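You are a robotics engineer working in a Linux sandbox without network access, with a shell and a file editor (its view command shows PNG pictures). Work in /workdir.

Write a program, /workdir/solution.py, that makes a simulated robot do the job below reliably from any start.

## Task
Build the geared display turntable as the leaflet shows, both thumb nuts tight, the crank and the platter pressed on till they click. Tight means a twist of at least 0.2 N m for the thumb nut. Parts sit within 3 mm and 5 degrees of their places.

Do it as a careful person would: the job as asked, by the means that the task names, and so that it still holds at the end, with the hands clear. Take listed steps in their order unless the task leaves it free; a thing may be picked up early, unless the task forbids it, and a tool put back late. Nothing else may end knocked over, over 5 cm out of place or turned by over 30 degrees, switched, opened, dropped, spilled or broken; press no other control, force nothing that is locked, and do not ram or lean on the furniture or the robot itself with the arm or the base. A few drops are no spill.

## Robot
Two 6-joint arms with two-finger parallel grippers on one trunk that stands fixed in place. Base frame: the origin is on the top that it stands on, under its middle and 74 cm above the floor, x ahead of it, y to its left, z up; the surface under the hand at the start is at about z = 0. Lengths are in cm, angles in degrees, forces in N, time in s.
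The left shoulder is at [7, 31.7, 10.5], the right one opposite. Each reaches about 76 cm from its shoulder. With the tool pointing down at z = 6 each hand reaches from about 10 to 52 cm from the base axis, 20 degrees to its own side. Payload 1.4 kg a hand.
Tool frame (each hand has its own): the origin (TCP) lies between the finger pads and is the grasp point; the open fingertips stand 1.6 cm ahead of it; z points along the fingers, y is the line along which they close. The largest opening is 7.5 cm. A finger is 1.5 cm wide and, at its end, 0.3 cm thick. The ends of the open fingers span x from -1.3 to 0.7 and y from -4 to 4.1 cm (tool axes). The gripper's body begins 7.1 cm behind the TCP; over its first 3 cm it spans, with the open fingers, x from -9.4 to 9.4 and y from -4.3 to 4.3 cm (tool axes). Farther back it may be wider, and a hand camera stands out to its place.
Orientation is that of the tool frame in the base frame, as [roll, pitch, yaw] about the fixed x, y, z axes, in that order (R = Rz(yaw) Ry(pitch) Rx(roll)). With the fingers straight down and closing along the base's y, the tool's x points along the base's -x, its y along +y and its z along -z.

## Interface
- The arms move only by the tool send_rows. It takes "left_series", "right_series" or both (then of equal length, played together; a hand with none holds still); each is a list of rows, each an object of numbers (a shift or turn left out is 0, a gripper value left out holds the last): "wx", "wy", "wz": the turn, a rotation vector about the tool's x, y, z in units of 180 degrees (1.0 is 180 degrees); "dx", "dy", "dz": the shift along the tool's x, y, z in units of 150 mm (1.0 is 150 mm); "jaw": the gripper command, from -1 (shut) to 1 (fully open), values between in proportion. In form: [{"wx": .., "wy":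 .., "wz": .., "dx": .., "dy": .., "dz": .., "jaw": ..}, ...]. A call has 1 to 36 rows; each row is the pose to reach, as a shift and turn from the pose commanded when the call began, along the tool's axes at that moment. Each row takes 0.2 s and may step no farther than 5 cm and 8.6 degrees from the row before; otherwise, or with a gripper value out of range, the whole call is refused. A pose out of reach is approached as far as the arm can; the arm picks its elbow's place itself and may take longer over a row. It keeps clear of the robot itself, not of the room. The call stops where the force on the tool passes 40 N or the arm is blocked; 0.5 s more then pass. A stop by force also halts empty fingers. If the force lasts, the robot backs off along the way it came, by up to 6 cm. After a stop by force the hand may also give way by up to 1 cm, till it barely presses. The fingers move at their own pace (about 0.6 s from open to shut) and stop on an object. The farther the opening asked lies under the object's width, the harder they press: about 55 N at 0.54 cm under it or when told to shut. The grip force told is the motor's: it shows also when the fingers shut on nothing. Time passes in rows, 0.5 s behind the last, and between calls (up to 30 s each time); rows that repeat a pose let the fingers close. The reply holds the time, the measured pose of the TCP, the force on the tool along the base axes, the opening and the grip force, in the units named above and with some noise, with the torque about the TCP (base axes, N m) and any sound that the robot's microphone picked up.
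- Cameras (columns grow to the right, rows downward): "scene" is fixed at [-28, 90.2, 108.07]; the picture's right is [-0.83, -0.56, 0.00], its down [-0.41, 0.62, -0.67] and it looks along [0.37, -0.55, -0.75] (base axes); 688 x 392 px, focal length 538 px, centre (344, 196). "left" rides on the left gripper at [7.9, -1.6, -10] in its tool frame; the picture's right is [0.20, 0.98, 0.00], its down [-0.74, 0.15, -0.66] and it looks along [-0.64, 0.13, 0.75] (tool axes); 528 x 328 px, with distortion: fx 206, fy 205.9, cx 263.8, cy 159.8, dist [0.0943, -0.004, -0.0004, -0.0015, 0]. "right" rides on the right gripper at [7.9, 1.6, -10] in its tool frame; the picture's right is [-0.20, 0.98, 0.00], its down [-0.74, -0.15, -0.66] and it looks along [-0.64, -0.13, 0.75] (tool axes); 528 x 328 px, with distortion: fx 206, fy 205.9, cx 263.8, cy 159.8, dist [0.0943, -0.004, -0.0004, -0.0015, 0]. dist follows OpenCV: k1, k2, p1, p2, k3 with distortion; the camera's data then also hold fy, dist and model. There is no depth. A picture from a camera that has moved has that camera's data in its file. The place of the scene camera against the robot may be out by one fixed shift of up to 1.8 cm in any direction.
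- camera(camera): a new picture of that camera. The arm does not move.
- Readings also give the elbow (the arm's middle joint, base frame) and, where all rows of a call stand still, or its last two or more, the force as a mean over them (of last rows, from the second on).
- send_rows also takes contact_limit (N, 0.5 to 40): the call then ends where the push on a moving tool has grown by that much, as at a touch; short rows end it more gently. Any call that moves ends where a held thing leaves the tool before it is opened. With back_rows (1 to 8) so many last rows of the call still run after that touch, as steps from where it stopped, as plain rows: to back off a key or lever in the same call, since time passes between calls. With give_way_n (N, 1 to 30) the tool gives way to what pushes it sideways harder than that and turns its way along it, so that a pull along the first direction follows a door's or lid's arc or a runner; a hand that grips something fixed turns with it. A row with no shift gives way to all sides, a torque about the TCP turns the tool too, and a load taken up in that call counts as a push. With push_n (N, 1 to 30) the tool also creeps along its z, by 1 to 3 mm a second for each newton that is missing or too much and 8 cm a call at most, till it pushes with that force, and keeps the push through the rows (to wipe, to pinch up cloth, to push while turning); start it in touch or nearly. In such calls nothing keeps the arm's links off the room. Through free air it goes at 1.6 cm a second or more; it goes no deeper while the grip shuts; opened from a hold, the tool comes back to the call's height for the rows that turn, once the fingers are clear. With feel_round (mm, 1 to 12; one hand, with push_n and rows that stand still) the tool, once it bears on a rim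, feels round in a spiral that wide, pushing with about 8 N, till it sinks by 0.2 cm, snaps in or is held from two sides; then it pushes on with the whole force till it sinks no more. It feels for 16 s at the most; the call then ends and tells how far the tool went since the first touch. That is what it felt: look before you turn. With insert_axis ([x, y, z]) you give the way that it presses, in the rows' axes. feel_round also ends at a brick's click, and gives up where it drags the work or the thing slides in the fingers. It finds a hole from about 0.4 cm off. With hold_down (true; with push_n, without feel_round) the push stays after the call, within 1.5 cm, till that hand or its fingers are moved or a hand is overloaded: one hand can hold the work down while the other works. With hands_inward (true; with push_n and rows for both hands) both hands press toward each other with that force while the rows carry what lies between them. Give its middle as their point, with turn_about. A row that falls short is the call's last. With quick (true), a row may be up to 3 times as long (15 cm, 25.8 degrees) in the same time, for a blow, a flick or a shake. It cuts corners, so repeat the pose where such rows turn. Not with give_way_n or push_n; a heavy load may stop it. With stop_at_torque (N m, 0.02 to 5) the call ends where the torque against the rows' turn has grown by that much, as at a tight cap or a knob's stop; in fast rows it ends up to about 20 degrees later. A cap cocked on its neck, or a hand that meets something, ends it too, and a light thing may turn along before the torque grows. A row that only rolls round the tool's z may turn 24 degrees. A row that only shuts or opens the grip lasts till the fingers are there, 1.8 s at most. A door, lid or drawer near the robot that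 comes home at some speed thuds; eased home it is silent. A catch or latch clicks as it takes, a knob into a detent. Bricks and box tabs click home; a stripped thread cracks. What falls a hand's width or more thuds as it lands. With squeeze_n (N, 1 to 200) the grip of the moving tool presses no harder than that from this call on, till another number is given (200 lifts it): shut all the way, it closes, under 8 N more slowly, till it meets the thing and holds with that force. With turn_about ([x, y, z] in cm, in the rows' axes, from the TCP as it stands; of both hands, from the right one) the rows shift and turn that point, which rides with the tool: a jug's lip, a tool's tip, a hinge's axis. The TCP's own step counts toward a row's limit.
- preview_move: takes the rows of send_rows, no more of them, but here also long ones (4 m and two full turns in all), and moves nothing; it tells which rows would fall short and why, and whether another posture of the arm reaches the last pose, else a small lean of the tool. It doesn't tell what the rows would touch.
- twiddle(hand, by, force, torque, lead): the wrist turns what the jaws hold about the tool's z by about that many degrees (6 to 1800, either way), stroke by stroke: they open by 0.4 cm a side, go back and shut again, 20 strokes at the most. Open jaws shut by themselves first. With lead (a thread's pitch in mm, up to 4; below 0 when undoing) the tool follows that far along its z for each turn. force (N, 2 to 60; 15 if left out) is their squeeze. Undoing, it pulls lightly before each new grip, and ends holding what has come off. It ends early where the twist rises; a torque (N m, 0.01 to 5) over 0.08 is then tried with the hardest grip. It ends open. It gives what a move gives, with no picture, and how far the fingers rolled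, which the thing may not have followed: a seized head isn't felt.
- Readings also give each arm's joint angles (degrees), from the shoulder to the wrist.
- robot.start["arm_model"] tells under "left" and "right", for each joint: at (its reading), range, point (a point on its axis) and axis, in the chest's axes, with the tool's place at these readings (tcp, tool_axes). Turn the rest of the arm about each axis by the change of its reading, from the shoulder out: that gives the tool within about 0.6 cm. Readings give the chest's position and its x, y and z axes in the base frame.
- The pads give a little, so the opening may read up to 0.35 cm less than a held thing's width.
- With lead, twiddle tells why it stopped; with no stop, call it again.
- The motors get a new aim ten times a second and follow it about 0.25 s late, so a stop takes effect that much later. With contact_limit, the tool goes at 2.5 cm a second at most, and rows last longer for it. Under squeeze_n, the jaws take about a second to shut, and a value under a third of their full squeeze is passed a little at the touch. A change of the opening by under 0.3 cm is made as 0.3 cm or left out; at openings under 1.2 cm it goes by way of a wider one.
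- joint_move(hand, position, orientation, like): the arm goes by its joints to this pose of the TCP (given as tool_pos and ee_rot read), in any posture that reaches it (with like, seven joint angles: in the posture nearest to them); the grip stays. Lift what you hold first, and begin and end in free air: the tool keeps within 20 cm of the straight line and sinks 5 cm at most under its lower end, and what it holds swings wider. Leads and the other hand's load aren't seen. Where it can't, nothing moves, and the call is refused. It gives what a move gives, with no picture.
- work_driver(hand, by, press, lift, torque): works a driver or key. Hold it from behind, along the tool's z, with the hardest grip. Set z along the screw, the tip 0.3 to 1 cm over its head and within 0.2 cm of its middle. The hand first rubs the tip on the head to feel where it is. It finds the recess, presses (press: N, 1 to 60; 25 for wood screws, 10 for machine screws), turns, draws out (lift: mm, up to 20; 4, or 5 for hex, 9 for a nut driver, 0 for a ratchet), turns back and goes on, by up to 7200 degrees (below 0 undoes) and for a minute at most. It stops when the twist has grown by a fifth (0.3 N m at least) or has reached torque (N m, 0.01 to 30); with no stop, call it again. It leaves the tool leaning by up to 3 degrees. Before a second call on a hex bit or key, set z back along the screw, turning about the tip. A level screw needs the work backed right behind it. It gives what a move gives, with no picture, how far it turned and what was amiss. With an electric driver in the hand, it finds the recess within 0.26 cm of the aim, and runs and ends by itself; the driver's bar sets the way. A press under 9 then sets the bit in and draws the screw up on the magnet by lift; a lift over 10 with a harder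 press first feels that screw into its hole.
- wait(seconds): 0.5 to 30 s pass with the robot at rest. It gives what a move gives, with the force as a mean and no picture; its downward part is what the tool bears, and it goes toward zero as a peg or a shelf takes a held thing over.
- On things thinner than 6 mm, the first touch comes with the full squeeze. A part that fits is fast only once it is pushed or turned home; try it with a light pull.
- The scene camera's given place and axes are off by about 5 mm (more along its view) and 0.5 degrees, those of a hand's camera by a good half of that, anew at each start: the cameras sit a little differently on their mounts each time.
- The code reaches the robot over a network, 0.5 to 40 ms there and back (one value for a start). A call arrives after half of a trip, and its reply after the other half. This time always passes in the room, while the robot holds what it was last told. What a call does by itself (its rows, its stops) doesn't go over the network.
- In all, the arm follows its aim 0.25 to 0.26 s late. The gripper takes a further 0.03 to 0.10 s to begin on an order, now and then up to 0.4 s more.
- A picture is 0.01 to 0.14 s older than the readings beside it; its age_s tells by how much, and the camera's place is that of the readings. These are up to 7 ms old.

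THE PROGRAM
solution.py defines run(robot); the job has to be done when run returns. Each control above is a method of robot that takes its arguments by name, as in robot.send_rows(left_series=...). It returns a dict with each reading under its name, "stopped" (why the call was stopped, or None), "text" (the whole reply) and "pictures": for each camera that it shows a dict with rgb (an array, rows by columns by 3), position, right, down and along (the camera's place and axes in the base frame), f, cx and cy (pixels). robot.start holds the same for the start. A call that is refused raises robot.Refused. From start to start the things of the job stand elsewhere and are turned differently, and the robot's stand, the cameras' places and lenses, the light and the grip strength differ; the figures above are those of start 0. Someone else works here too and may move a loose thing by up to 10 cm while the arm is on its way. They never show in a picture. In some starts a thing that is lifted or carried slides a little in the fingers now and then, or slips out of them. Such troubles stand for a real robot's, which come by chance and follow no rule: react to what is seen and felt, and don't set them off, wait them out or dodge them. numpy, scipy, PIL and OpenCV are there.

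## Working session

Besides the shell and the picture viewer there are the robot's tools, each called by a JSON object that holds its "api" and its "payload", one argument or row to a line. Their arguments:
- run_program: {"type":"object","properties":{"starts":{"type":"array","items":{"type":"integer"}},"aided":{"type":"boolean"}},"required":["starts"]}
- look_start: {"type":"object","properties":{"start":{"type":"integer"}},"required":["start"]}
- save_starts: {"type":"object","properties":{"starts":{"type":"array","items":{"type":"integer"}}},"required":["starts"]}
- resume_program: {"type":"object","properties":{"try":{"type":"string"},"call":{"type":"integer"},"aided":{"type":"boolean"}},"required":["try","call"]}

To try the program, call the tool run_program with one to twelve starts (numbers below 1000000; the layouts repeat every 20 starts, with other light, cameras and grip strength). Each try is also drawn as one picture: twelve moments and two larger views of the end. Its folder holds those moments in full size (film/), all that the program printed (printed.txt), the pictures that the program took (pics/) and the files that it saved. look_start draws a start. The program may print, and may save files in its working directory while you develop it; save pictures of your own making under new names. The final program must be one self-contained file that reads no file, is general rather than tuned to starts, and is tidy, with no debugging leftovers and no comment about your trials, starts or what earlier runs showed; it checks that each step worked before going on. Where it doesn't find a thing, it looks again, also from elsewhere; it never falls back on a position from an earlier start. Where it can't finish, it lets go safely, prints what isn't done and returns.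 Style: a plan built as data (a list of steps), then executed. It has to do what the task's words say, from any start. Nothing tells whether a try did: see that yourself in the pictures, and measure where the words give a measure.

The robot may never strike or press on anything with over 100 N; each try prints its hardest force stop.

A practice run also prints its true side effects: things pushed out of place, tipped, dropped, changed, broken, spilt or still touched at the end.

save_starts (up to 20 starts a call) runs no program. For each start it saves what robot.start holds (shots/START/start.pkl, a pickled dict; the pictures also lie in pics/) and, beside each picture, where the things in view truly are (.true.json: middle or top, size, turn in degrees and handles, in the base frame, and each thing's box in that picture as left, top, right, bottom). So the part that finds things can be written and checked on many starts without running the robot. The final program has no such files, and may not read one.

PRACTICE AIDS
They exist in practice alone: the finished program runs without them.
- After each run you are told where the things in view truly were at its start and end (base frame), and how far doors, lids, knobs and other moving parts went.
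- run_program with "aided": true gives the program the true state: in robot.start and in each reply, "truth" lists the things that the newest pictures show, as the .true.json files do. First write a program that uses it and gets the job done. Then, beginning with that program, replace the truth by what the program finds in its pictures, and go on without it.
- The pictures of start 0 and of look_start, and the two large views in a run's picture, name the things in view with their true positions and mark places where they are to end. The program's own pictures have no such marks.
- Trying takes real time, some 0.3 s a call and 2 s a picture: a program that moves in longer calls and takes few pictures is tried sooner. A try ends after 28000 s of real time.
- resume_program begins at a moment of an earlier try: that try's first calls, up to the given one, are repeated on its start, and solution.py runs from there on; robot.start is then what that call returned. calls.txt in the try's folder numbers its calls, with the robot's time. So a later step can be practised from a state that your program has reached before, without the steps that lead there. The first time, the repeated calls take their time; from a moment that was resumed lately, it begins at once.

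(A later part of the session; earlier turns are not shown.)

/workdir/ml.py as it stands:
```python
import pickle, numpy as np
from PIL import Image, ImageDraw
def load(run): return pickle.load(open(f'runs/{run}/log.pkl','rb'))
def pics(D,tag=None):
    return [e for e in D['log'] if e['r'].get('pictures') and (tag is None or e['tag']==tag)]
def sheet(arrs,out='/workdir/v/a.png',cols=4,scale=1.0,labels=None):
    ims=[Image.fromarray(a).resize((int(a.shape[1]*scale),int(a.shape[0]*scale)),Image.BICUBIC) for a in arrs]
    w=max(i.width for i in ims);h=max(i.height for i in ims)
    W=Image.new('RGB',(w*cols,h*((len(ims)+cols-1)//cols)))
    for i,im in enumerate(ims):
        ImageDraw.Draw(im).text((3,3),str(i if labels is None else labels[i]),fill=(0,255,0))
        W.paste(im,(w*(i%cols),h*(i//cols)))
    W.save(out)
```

```bash
cd /workdir; cat src/j_plan.py; cat dev.py ed.py exp1.py t44.py
```

```text
# ---------------------------------------------------------------- the job

Entry = namedtuple('Entry', 'x height pin')     # where along a part and how high a hole meets its pin; the pin, if loose
Step = namedtuple('Step', 'name kind x seat entries seating')

TIGHT = 0.38    # N m as read, which leaves room for the wrist's friction above the 0.2 that is asked

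PLAN = [
    Step('red axle', AXLE, RED_X, PLATE_TOP, [Entry(0, BUSH_TOP, None)], 'lower'),
    Step('yellow axle', AXLE, YELLOW_X, PLATE_TOP, [Entry(0, BUSH_TOP, None)], 'lower'),
    Step('blue axle', AXLE, BLUE_X, PLATE_TOP, [Entry(0, BUSH_TOP, None)], 'lower'),
    Step('yellow gear', DOUBLE_GEAR, YELLOW_X, BUSH_TOP, [Entry(0, AXLE_TOP, 'yellow axle')], 'lower'),
    Step('red gear', SMALL_GEAR, RED_X, BUSH_TOP, [Entry(0, AXLE_TOP, 'red axle')], 'lower'),
    Step('blue gear', TALL_GEAR, BLUE_X, BUSH_TOP, [Entry(0, AXLE_TOP, 'blue axle')], 'lower'),
    Step('first spacer', SPACER, -STUD_X, FOOT_TOP, [Entry(0, STUD_TOP, None)], 'lower'),
    Step('second spacer', SPACER, STUD_X, FOOT_TOP, [Entry(0, STUD_TOP, None)], 'lower'),
    Step('bridge', BRIDGE, 0, BRIDGE_SEAT,
         [Entry(BLUE_X, 7.3, 'blue gear'), Entry(RED_X, 6.1, 'red gear'), Entry(0, STUD_TOP, None)], 'lower'),
    Step('first thumb nut', NUT, -STUD_X, 4.7, [Entry(0, STUD_TOP, None)], 'start_thread'),
    Step('second thumb nut', NUT, STUD_X, 4.7, [Entry(0, STUD_TOP, None)], 'start_thread'),
    Step('crank', CRANK, RED_X, 5.2, [Entry(0, 6.1, 'red gear')], 'press'),
    Step('platter', PLATTER, BLUE_X, 6.4, [Entry(0, 7.3, 'blue gear')], 'press'),
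]


class Job(Handling):
    """Carries out the steps of the plan."""

    def __init__(self, robot, plan):
        super().__init__(robot)
        self.parts = [Part(step.name, step.kind) for step in plan]

    def part(self, name):
        return next(part for part in self.parts if part.name == name)

    def spot(self, step, entry):
        """Where on the base the part's origin is as a hole meets its pin."""
        spot = np.array([step.x, 0, entry.height])
        if entry.pin:
            pin = self.part(entry.pin)
            leaning = apply(pin.local, UP * pin.kind.height)[:2] - (step.x + entry.x, 0)
            spot[:2] += 0.7 * np.clip(leaning, -0.25, 0.25)
        return spot

    def fetch(self, step, part):
        worth, grip = self.plan_grip(part, self.upright(part), self.base.T @ pose((step.x, 0, step.seat)))
        if not np.isfinite(worth):
            raise Trouble('no grip serves for the %s' % part.name)
        self.park(self.other(grip.hand))
        self.pick(part, grip)

    def approach(self, step, part):
        """Brings the part over its place, with the free hand's camera on it."""
        hand, grip, first = part.carrier, part.grip, step.entries[0]
        low = grasp_pose(grip.point, self.base.T @ pose((step.x, 0, step.seat)), grip.placing, grip.pitch)
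        self.go(hand, shifted(low, UP * min(RISE, first.height + 2 - step.seat)))
        self.look(hand, self.base)
        busy = [hand.q, hand.joints_for(low, hand.q), self.above(hand, low, hand.q)]
        self.post(self.other(hand), part, apply(self.base.T, (step.x + first.x, 0, first.height)), busy)
        self.watch(part, sure=False)
        self.hover(part, self.spot(step, first), (first.x, 0, 0), 0.9, 0.08)

    def enter(self, step, part, entry):
        """Gets one of the part's holes onto its pin."""
        hand, hole = part.carrier, (entry.x, 0, 0)
        for attempt in range(3):
            for across in (0.03, 0.04, 0.05, 0.07):
                views = self.watch(part)
                if entry.pin and across == 0.03:
                    self.refit_fitted(self.part(entry.pin), views)
                if self.hover(part, self.spot(step, entry), hole, 0.3, across):
                    break
            hand.bear_down(apply(part.local, hole), apply(part.T, hole)[2] - entry.height + 0.35, 5)
            self.watch(part)
            if apply(part.T, hole)[2] < entry.height - 0.2:
                return
            self.rise(hand, 0.5, learn=False)
        raise Trouble('the %s does not go on' % part.name)

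    def lower(self, step, part):
        """Lets the part down onto its seat; a gear that lands on its neighbour's teeth is turned a little."""
        hand, seat = part.carrier, np.array([step.x, 0, step.seat])
        for twist in (0, 5, -10, 15, -20):
            if twist and part.kind.wheels:
                self.move(hand, [hand.joints_for(spun(hand.T, part.T[:3, 3], twist), hand.q)], learn=False)
                hand.bear_down(TIPS, part.T[2, 3] - step.seat, 4)
            else:
                self.sink(part, seat + UP * 0.05, 5 + abs(twist) / 4)
            self.watch(part)
            if part.T[2, 3] < step.seat + 0.25:
                return
        raise Trouble('the %s does not go down' % part.name)

    def start_thread(self, step, part):
        part.carrier.bear_down(TIPS, 0.3, 3)
        self.watch(part)

    def press(self, step, part):
        """Presses the part down its shaft until it clicks."""
        hand, clicks = part.carrier, self.link.clicks
        self.withdraw()
        for force in (30, 36):
            hand.bear_down(part.local[:3, 3], 4.0, force, lambda: self.link.clicks > clicks)
            hand.send([(hand.aim + hand.slack()) / 2] + [hand.slack()] * 2)
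            if self.link.clicks > clicks:
                part.amends = shifted(np.eye(4), UP * (step.seat - (hand.T @ part.local)[2, 3]))
                return
        raise Trouble('the %s did not click' % part.name)

    def let_go(self, step, part):
        """Leaves the part on the base and looks at how it and the gears stand."""
        hand, T = part.carrier, part.T
        hand.send([hand.slack()] * 2)
        hand.send([hand.aim] * 2, opening=opening_for(part.kind))
        part.put(T, self.base)
        self.rise(hand, 3)
        views = self.stereo([self.other(hand), hand])
        fit = self.fit_part(part, views, part.T, spread_of((0.1, 0.1, 0.3), (2, 2, 0.5)))
        part.put(fit.T)
        part.fitted = True
        for other in self.parts:
            if other.fitted and other.kind.wheels and other is not part:
                self.refit_fitted(other, views)

    def screw(self, step, part):
        """Runs a nut down stroke by stroke, in a grip that slips before it strains the thread, and tightens it."""
        part.local = pose((step.x, 0, part.local[2, 3]))
        hand, pitch, headings = self.plan_strokes(part, part.grip.hand)

        def stroke():
            path = [None]
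            for heading in headings:
                path.append(hand.joints_for(grasp_pose(NUT.grasp, levelled(part.T), heading, pitch), path[-1]))
            return path[1:]

        self.park(self.other(hand))
        self.go(hand, shifted(hand.tool(stroke()[0]), UP * 1.5), opening=opening_for(NUT))
        self.look(hand, self.base)
        self.move(hand, self.line(hand, hand.tool(stroke()[0]), 0.5))
        seated = False
        for _ in range(int(10 * 360 / np.ptp(headings))):
            fit = self.fit_part(part, [self.look(hand, self.base)], part.T, spread_of((0.03, 0.03, 0.15), 0.3), False)
            if fit.share > 0.5:
                part.local[2, 3] = fit.T[2, 3]
            path = stroke()
            hand.settle(path[0], PAD, 0.12, 0.15)
            if seated and self.tighten(hand):
                break
            hand.send([hand.aim] * 6, opening=0, squeeze_n=22)
            self.move(hand, path[1:], learn=False, extra=np.array([hand.push_aim(-2 * UP, PAD, q=q) for q in path[1:]]))
            seated = hand['ft_torque'][2] > 0.13 or part.local[2, 3] < step.seat + 0.03
            hand.send([hand.slack()] * 3, opening=opening_for(NUT))
            self.move(hand, path[::-1])
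        else:
            raise Trouble('the %s does not get tight' % part.name)
        self.rise(hand, 3)
        if part.local[2, 3] > step.seat + 0.25:
            raise Trouble('the %s is stuck above its seat' % part.name)

    def tighten(self, hand):
        """Twists the nut between the fingers with a bounded torque; tells whether it held against that."""
        hand.send([hand.aim] * 4, opening=0, squeeze_n=200)
        start, twists = hand.q, [0, 0]
        while len(twists) < 16 and min(twists[-2:]) < TIGHT and (len(twists) < 5 or max(twists) > TIGHT / 2):
            goal = hand.joints_for(spun(hand.T, apply(hand.T, PAD), -1.0), hand.q)
            self.move(hand, [goal], learn=False, rest=3, extra=hand.push_aim((0, 0, 0), PAD, (0, 0, -TIGHT - 0.05)))
            twists.append(hand['ft_torque'][2])
        hand.send([hand.slack()] * 3)
        hand.send([hand.aim] * 3, opening=opening_for(NUT))
        if min(twists[-2:]) < TIGHT:
            self.move(hand, [start])
        return min(twists[-2:]) >= TIGHT

    def mount(self, step, part):
        self.approach(step, part)
        for entry in step.entries:
            self.enter(step, part, entry)
        getattr(self, step.seating)(step, part)
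        self.let_go(step, part)

    def regroup(self, part):
        """After trouble: takes the hands off the work and finds out where the part is."""
        self.withdraw()
        for hand in self.hands.values():
            hand.send([hand.slack()] * 2)
            if hand is part.carrier and not hand.holds(part.kind):
                part.put(part.T, self.trays[part.kind.side])
            if hand is not part.carrier:
                hand.send([hand.aim] * 2, opening=max(hand.width, opening_for(part.kind)))
            self.move(hand, self.lift_off(hand))
        if not part.fitted and isinstance(part.carrier, Fixture):
            self.search(part)

    def search(self, part):
        last, part.carrier = part.T[:3, 3] * (1, 1, 0), None
        hand = min(self.hands.values(), key=lambda h: norm(h.shoulder - last))
        views = [self.snap(hand) for _ in self.visit(hand, last + UP)]
        if not self.find_part(part, views):
            raise Trouble('the %s is not found' % part.name)

    def carry_out(self, step):
        """Does one step; after trouble it puts things right and tries again."""
        part = self.part(step.name)
        for attempt in range(3):
            try:
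                if not part.fitted:
                    if not isinstance(part.carrier, Hand):
                        self.fetch(step, part)
                    self.mount(step, part)
                if part.kind is NUT:
                    self.screw(step, part)
                return
            except Trouble as trouble:
                print('%s: %s' % (step.name, trouble))
                self.regroup(part)
        raise Trouble('the %s could not be fitted' % step.name)
import pickle, os, time
class Recorder:
    """Wraps the robot: keeps every reply, and lets the program note things."""
    def __init__(s,robot): s.__dict__.update(r=robot,start=robot.start,Refused=robot.Refused,n=0,truth=[],f=open('calls.pkl','wb')); pickle.dump(robot.start,s.f); note(s,robot.start)
    def __getattr__(s,name):
        fn=getattr(s.r,name)
        def call(**kw):
            r=fn(**kw); s.n+=1; pickle.dump((name,kw,r),s.f); s.f.flush(); note(s,r); return r
        return call
def read(run):
    f=open(f'/workdir/runs/{run}/calls.pkl','rb'); out=[]
    while True:
        try: out.append(pickle.load(f))
        except (EOFError,pickle.UnpicklingError): return out[0],out[1:]
class Done(BaseException): pass
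class Replay:
    class Refused(Exception): pass
    def __init__(s,run,n=0): s.start,s.calls=read(run); s.n=n; s.truth=[]; note(s,s.start)
    def __getattr__(s,name):
        def call(**kw):
            if s.n>=len(s.calls): raise Done()
            nm,k,r=s.calls[s.n]
            if nm!=name: raise Done(f'call {s.n}: {nm} recorded, {name} asked')
            s.n+=1; note(s,r); return r
        return call
import numpy as np
np.set_printoptions(precision=2, suppress=True, linewidth=200)
NAMES={'base':'turntable base','crank':'hand crank'}
def truths(W):
    R=W.link.robot; return R.truth
def terr(W,name,T,mid):
    import core
    c=core.apply(T,mid); L=[t for t in W.link.robot.truth if t['name']==NAMES.get(name,name)]
    if not L: return None
    t=min(L,key=lambda t:np.linalg.norm(c-t['centre']))
    return np.r_[c-t['centre'],core.wrapped(core.bearing(T[:3,0])-t['yaw']),core.lean(T),t['tilt']]
def note(R,r):
    new=r.get('truth') or []
    R.truth=[t for t in getattr(R,'truth',[]) if not any(n['name']==t['name'] and (np.linalg.norm(np.subtract(n['centre'],t['centre']))<1.2 or t['name'] not in('axle','spacer','thumb nut')) for n in new)]+new
def _names():
    import core
    named={id(v):('core',k) for k,v in vars(core).items() if isinstance(v,(core.Kind,core.Body)) or k in('BASE','GEAR_TRAY','PLATTER_TRAY')}
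    return named
def save(W,path):
    named=_names(); robot=W.link.robot
    class P(pickle.Pickler):
        def persistent_id(s,o): return ('robot',) if o is robot else named.get(id(o))
    with open(path,'wb') as f: P(f).dump((W,robot.n,robot.truth))
def restore(path,robot):
    import core
    core.Fit.__new__.__defaults__=(None,)
    class U(pickle.Unpickler):
        def persistent_load(s,k): return robot if k[0]=='robot' else getattr(core,k[1])
    W,n,truth=U(open(path,'rb')).load(); robot.truth=truth; robot.base_n=n; return W
def berr(W,part,T=None):
    """error of a part against the base, by the truth"""
    import core
    R=W.link.robot; b=[t for t in R.truth if t['name']=='turntable base'][0]; B=core.pose((*b['centre'][:2],0),core.yawed(b['yaw']))
    return terr(W,part.kind.name,B@core.inverse(W.base.T)@(part.T if T is None else T),(0,0,part.kind.height/2))
def f(x): return np.round(x,2).tolist()
class Log:
    """the long log goes to log.txt, the short one is printed"""
    def __init__(s,quiet=False): s.f=open(os.devnull if quiet else 'log.txt','w')
    def __call__(s,*a): print(*a,file=s.f); s.f.flush()
def trace(R,log):
    """logs what the program believes beside the truth"""
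    import core
    def wrap(cls,name,after,before=None):
        fn=getattr(cls,name); fn=getattr(fn,'orig',fn)
        def w(s,*a,**k):
            n=R.n
            try: r=fn(s,*a,**k)
            except core.Trouble as t: log(' ',name,n,R.n,'TROUBLE',t); raise
            after(s,n,r,*a,**k); return r
        w.orig=fn; setattr(cls,name,w)
    def err(s,part):
        try: e=berr(s,part); return f(e[:3]@s.base.T[:3,:3]),'tilt',e[5]
        except Exception: return (None,)
    def held(s,n,r,hand,part,views,sure):
        U=core.inverse(s.base.T)@part.T
        log('   held',R.n,len(views),f'{part.share:.2f}',f(U[:3,3]),f(core.lean(U)),'err',*err(s,part),f(part.local[:3,3]),'*' if part.grasped is part.local else '')
    wrap(core.Handling,'refit_held',held)
    def standing(s,n,r,hand,part,*a):
        try: e=f(terr(s,part.kind.name,part.T,(0,0,part.kind.height/2))[:3])
        except Exception: e=None
        log('   stands',R.n,r,f(part.T[:3,3]),f(core.lean(part.T)),'err',e)
    wrap(core.Handling,'refit_standing',standing)
    wrap(core.Handling,'plan_grip',lambda s,n,r,*a,**k:log('  grip',f(r[0]),r[1] and (r[1].hand.side,f(r[1].point),r[1].pitch,f(r[1].taking),f(r[1].placing))))
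    wrap(core.Handling,'pick',lambda s,n,r,part,grip:log('  pick',n,R.n,grip.hand.width))
    wrap(core.Handling,'post',lambda s,n,r,w,*a:log('  post',R.n,bool(w.way_back),f(w.T[:3,3])))
    wrap(core.Handling,'plan_strokes',lambda s,n,r,*a:log('  strokes',r[0].side,r[1],f(r[2][[0,-1]])))
    for name in ('enter','lower','start_thread','press','let_go','screw'):
        wrap(core.Job,name,lambda s,n,r,step,part,*a,name=name:log(' ',name,n,R.n,f((core.inverse(s.base.T)@part.T)[:3,3]),f(core.lean(part.T)),'err',*err(s,part)))
    wrap(core.Job,'tighten',lambda s,n,r,*a:log('  tighten',n,R.n,r))
def main(R,FROM=None,steps=13):
    import core,traceback
    t0=time.time(); log=Log(isinstance(R,Replay)); trace(R,log); first=0
    if not isinstance(R,Replay): open('core_used.py','w').write(open(core.__file__).read())
    try:
        if FROM: W=restore(f'/workdir/runs/{FROM[0]}/state{FROM[1]}.pkl',R); first=FROM[1]
        else: W=core.Job(R,core.PLAN); W.survey(); log('surveyed',R.n,[p.name for p in W.parts if p.carrier is None])
        for k in range(first,steps):
            save(W,f'state{k}.pkl'); log('STEP',k,core.PLAN[k].name,R.n,round(time.time()-t0),round(time.process_time()))
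            W.carry_out(core.PLAN[k])
        for h in W.hands.values(): W.park(h)
        print('DONE',R.n,round(time.time()-t0),round(time.process_time()))
    except Exception as e:
        log(traceback.format_exc()); print('FAILED at',R.n,repr(e))
def at(run,k):
    """the job as it stood at step k of a run, on a replay of that run"""
    R=Replay(run); W=restore(f'/workdir/runs/{run}/state{k}.pkl',R); R.n=R.base_n; return W,R
def sub(fn,*pairs):
    fn='/workdir/src/'+fn; s=open(fn).read()
    for a,b in pairs:
        assert s.count(a)==1,(fn,a,s.count(a))
        s=s.replace(a,b)
    open(fn,'w').write(s)
def between(fn,a,b,new):
    """replaces from the start of a up to the start of b (b None: the end)"""
    fn='/workdir/src/'+fn; s=open(fn).read(); assert s.count(a)==1,(a,s.count(a)); i=s.index(a); j=len(s) if b is None else s.index(b,i+1)
    open(fn,'w').write(s[:i]+new+s[j:])
import dev,core,numpy as np,time,traceback
from core import *
def main(R):
    log=dev.Log(); dev.trace(R,log); open('core_used.py','w').write(open(core.__file__).read())
    W=Job(R,PLAN); W.survey(); rng=np.random.default_rng(int(abs(W.base.T[0,3])*1e4))
    for k in (0,6,4,1,5,7,3,2,9,11,8,10,12):
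        step,part=PLAN[k],W.parts[k]
        try:
            W.fetch(step,part); hand=part.carrier; tray=W.trays[part.kind.side]
            way=W.route(hand,raised(shifted(hand.T,unit(W.base.T[:3,3]*(1,1,0)-hand.T[:3,3]*(1,1,0))*15)))
            cut=int(rng.integers(0,min(len(way)-2,7)))
            hand.follow(way[:cut+1],rest=0); z=part.T[2,3]
            hand.follow(way[cut+1:cut+3],opening=part.kind.width+2.5)
            last=part.T[:3,3]*(1,1,0); part.put(part.T,tray); dev.save(W,f'state{k}.pkl'); part.carrier=None; n=R.n
            for _ in W.visit(hand,last+UP): W.look(hand,tray)
            L=[t for t in R.truth if t['name']==dev.NAMES.get(part.kind.name,part.kind.name)]
            log('DROP',k,n,R.n,round(z,1),[(dev.f(apply(inverse(tray.T),t['centre'])),t['tilt']) for t in L])
            W.park(hand)
        except Exception as e:
            log('ERR',k,repr(e)); part.carrier=None
            for hand in W.hands.values():
                hand.send([hand.slack()]*3,opening=5); W.park(hand)
import dev,glob,os,re,numpy as np
from core import *
def P(t): return pose((*t['centre'][:2],0),yawed(t['yaw']))
def cases():
    for d in sorted(glob.glob('runs/028_start*')):
        run=os.path.basename(d); s,c=dev.read(run)
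        for k,a,b,z in re.findall(r'DROP (\d+) (\d+) (\d+) (\S+)',open(d+'/log.txt').read()):
            k,a,b=int(k),int(a),int(b); name=dev.NAMES.get(PLAN[k].kind.name,PLAN[k].kind.name)
            before=[t for n in range(max(0,a-60),a-6) for t in c[n][2].get('truth') or [] if t['name']==name]
            after=[t for n in range(a,b) for t in c[n][2].get('truth') or []]
            tray=[t for t in after if t['name']==('gear tray' if PLAN[k].kind.side=='left' else 'platter tray')][-1]
            side=[x for x in c[a-1][1] if 'series' in x][0][:-7]; at=np.array(c[a-2][2][side+'_tool_pos'])
            L=[t for t in after if t['name']==name]
            new=[t for t in L if not any(norm(np.subtract(t['centre'],u['centre']))<.15 for u in before)] or L
            t=min(new,key=lambda t:norm(np.array(t['centre'][:2])-at[:2])) if new else None
            yield run,k,a,b,float(z),t,tray
if __name__=='__main__':
    rows={}
    for run,k,a,b,z,t,tray in cases():
        rows.setdefault(PLAN[k].kind.name,[]).append(f"{run[-2:]}/{k} h{z:.0f} "+('-' if t is None else f"{apply(inverse(P(tray)),t['centre']).round(1).tolist()} t{t['tilt']}").replace(', ',','))
    for k,v in rows.items(): print(k,' | '.join(v))
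```

```bash
cd /workdir; cp -r src old/src_027; cat t43.py | head -40; cat t45.py; ls -la v/*.pkl v/t43.log; cat v/t43.log
```

```text
from tl import *
import dev,core,sys,rp,glob,os,io,contextlib
from multiprocessing import Pool
def job(run):
    out=[]
    for k in range(13):
        if not os.path.exists(f'runs/{run}/state{k}.pkl'): break
        W,R=dev.at(run,k); rec=[]; orig=core.Eyes.fit_part
        def fit_part(s,part,views,T,root,thorough=True,slip=None):
            fit=orig(s,part,views,T,root,thorough,slip); rec.append((sys._getframe(1).f_code.co_name,R.n,part.name,len(views),fit.share,fit.found,(inverse(s.base.T)@fit.T))); return fit
        core.Eyes.fit_part=fit_part
        try:
            with contextlib.redirect_stdout(io.StringIO()): W.carry_out(PLAN[k])
        except (dev.Done,core.Trouble) as e: pass
        core.Eyes.fit_part=orig; out.append(rec)
    return out
if __name__=='__main__':
    runs=[os.path.basename(d) for d in sorted(glob.glob('runs/027_start*'))]
    with Pool(2) as p: res=dict(zip(runs,p.map(job,runs,1)))
    pickle.dump(res,open('v/fits027.pkl','wb'))
from tl import *
import dev,t44
ims=[];lab=[];last=None
for run,k,a,b,z,t,tray in t44.cases():
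    if PLAN[k].kind is AXLE and t and t['centre'][2]<2.9:
        if run!=last: s,c=dev.read(run); last=run
        for n in range(a,b):
            if c[n][0]=='camera':
                v=View(c[n][2]['pictures']['left']); p=v.project(np.array(t['centre'])); x,y=np.clip(p,(50,45),(478,283)).astype(int)
                ims.append(v.raw[y-45:y+45,x-50:x+50].astype(np.uint8)); lab.append(f'{run[-2:]}/{k} {n+1}')
sheet(ims,cols=9,scale=1.3,labels=lab)
-rw-r--r-- 1 agent agent 961713460 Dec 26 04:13 v/base_views.pkl
-rw-r--r-- 1 agent agent 130385894 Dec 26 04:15 v/base_views2.pkl
-rw-r--r-- 1 agent agent 130393978 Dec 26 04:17 v/base_views3.pkl
-rw-r--r-- 1 agent agent 130393978 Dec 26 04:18 v/base_views4.pkl
-rw-r--r-- 1 agent agent 237311429 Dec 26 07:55 v/crank.pkl
-rw-r--r-- 1 agent agent       350 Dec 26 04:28 v/finger.pkl
-rw-r--r-- 1 agent agent    160668 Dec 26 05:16 v/guard.pkl
-rw-r--r-- 1 agent agent 174876787 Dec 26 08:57 v/platter.pkl
-rw-r--r-- 1 agent agent     42083 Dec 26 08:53 v/rec.pkl
-rw-r--r-- 1 agent agent         0 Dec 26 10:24 v/t43.log
-rw-r--r-- 1 agent agent  68255710 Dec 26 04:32 v/tray_views.pkl
-rw-r--r-- 1 agent agent  68256008 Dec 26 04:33 v/tray_views2.pkl
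-rw-r--r-- 1 agent agent 134646377 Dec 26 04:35 v/tray_views3.pkl
```

```bash
cd /workdir; cat tl.py; timeout 500 python t45.py; timeout 400 python t44.py
```

```text
import os
os.environ["OPENBLAS_NUM_THREADS"]="1"
import pickle, numpy as np, cv2, time
from core import *
from ml import *
cv2.setNumThreads(1)
np.set_printoptions(precision=2, suppress=True, linewidth=200)
def toolT(last,h): return pose(last[h+'_tool_pos'],Rotation.from_euler('xyz',last[h+'_ee_rot'],degrees=True).as_matrix())
def draw(view,bodies,around=(),scale=3,crop=None,match=True,gamma=1.0):
    H,W=view.rgb.shape[:2]
    E=[Edges(view,b,list(around)+list(bodies)+view.hands) for b in bodies]
    E=[e for e in E if len(e)]
    if crop=='auto':
        if E:
            p=np.vstack([e.lines()[0] for e in E]); lo=np.maximum(p.min(0)-12,0).astype(int); hi=np.minimum(p.max(0)+12,[W,H]).astype(int)
            crop=(lo[0],lo[1],hi[0],hi[1])
        else: crop=None
    x0,y0,x1,y1=crop or (0,0,W,H)
    x0=max(x0,0);y0=max(y0,0)
    a=(255*(view.rgb[y0:y1,x0:x1].clip(0,255)/255)**gamma).astype(np.uint8)
    im=cv2.resize(a,None,fx=scale,fy=scale,interpolation=cv2.INTER_CUBIC)
    for e in E:
        p,n,o,s=e.match(0.8)
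        for pp,oo,ss in zip(p,o,s):
            q=((pp-[x0,y0]+.5)*scale-.5)*16
            good=ss>0.25 and abs(oo)<1
            cv2.circle(im,tuple(q.astype(int).tolist()),14 if scale>2 else 10,(0,255,0) if good or not match else (255,0,255),-1,cv2.LINE_AA,4)
    return im
axle 58/0 h10 [5.6,-3.7,1.7] t64 | 58/1 h9 [2.9,-6.2,3.0] t0 | 58/2 h6 [6.9,-10.0,1.0] t69 | 59/0 h9 [3.4,-4.2,2.7] t0 | 59/1 h8 [2.8,-10.1,1.0] t110 | 59/2 h9 [8.2,-15.6,0.3] t90 | 60/0 h7 [-1.5,-1.1,0.8] t90 | 60/1 h9 [4.5,-5.8,2.2] t90 | 60/2 h9 [10.1,-2.3,0.8] t90 | 61/0 h9 [3.2,-2.3,0.8] t90 | 61/1 h10 [5.6,6.0,0.8] t90 | 61/2 h4 [7.0,-6.2,3.0] t0 | 62/0 h9 [-2.7,-3.6,0.8] t90 | 62/1 h9 [3.0,-6.2,3.0] t0 | 62/2 h9 [16.1,-6.0,0.3] t90 | 63/0 h6 [-1.0,-6.2,3.0] t0 | 63/1 h8 [3.2,-10.2,1.0] t109 | 63/2 h4 [7.5,-9.2,1.2] t90
spacer 58/6 h7 [-5.6,-7.0,1.8] t0 | 58/7 h9 [-3.8,-1.4,1.8] t0 | 59/6 h9 [-3.9,-1.4,1.8] t0 | 59/7 h9 [9.0,-2.2,1.8] t0 | 60/6 h7 [-3.4,-2.5,1.8] t0 | 60/7 h7 [-3.7,-7.6,1.8] t0 | 61/6 h10 [-1.2,-4.3,1.8] t0 | 61/7 h10 [0.5,-1.0,1.8] t0 | 62/6 h5 [9.2,-1.7,1.8] t0 | 62/7 h9 [0.4,-0.5,1.2] t90 | 63/6 h10 [0.5,-1.5,1.8] t0 | 63/7 h9 [-7.3,-2.1,1.8] t0
small gear 58/4 h6 [-7.2,4.0,2.4] t0 | 59/4 h10 [-7.0,3.9,2.3] t81 | 60/4 h9 [-7.3,4.0,2.4] t0 | 61/4 h9 [-7.6,2.8,1.6] t107 | 62/4 h4 [-7.2,4.0,2.4] t0 | 63/4 h10 [-5.3,2.4,2.4] t0
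tall gear 58/5 h5 [9.4,-1.1,3.0] t0 | 59/5 h9 [12.9,3.2,2.5] t0 | 60/5 h3 [7.0,4.0,3.0] t0 | 61/5 h5 [9.7,2.9,3.0] t0 | 62/5 h8 [7.0,4.0,3.0] t0 | 63/5 h9 [9.7,2.4,3.0] t0
double gear 58/3 h11 [2.5,3.8,1.4] t0 | 59/3 h9 [-0.5,4.0,1.4] t0 | 60/3 h5 [0.1,2.5,2.2] t18 | 61/3 h9 [-0.5,4.0,1.4] t0 | 62/3 h11 [-0.5,4.0,1.4] t0 | 63/3 h7 [-0.5,4.0,1.4] t0
thumb nut 58/9 h11 [-10.7,0.7,1.2] t0 | 58/10 h11 [-8.9,6.9,1.2] t0 | 59/9 h9 [-3.4,-1.2,1.2] t0 | 59/10 h9 [-8.3,-1.4,1.2] t0 | 60/9 h11 [1.7,-2.8,1.2] t0 | 60/10 h11 [-1.9,-0.6,1.2] t0 | 61/9 h6 [-3.3,-1.4,1.2] t0 | 61/10 h8 [-2.2,6.8,1.2] t0 | 62/9 h11 [-10.4,-0.9,1.2] t0 | 62/10 h4 [0.5,-2.4,1.2] t0 | 63/9 h4 [-4.4,-3.2,1.2] t0
crank 58/11 h6 [7.6,-1.4,1.9] t0 | 59/11 h10 [-8.3,6.7,2.2] t22 | 61/11 h9 [-7.0,5.4,1.9] t0 | 62/11 h8 [-7.0,5.5,1.9] t0 | 63/11 h7 [-7.0,5.5,1.9] t0
platter 58/12 h7 [7.9,6.8,2.3] t0 | 59/12 h8 [4.6,1.0,2.3] t0 | 60/12 h3 [5.1,4.2,2.3] t0 | 61/12 h10 [7.9,1.9,2.3] t0 | 62/12 h10 [-1.0,6.0,2.3] t0 | 63/12 h10 [6.5,7.5,2.3] t0
bridge 59/8 h12 [-3.2,-6.8,1.7] t0 | 60/8 h7 [-0.0,-8.0,1.7] t0 | 62/8 h10 [0.1,-7.2,1.7] t0 | 63/8 h7 [-0.0,-7.2,1.7] t0
```

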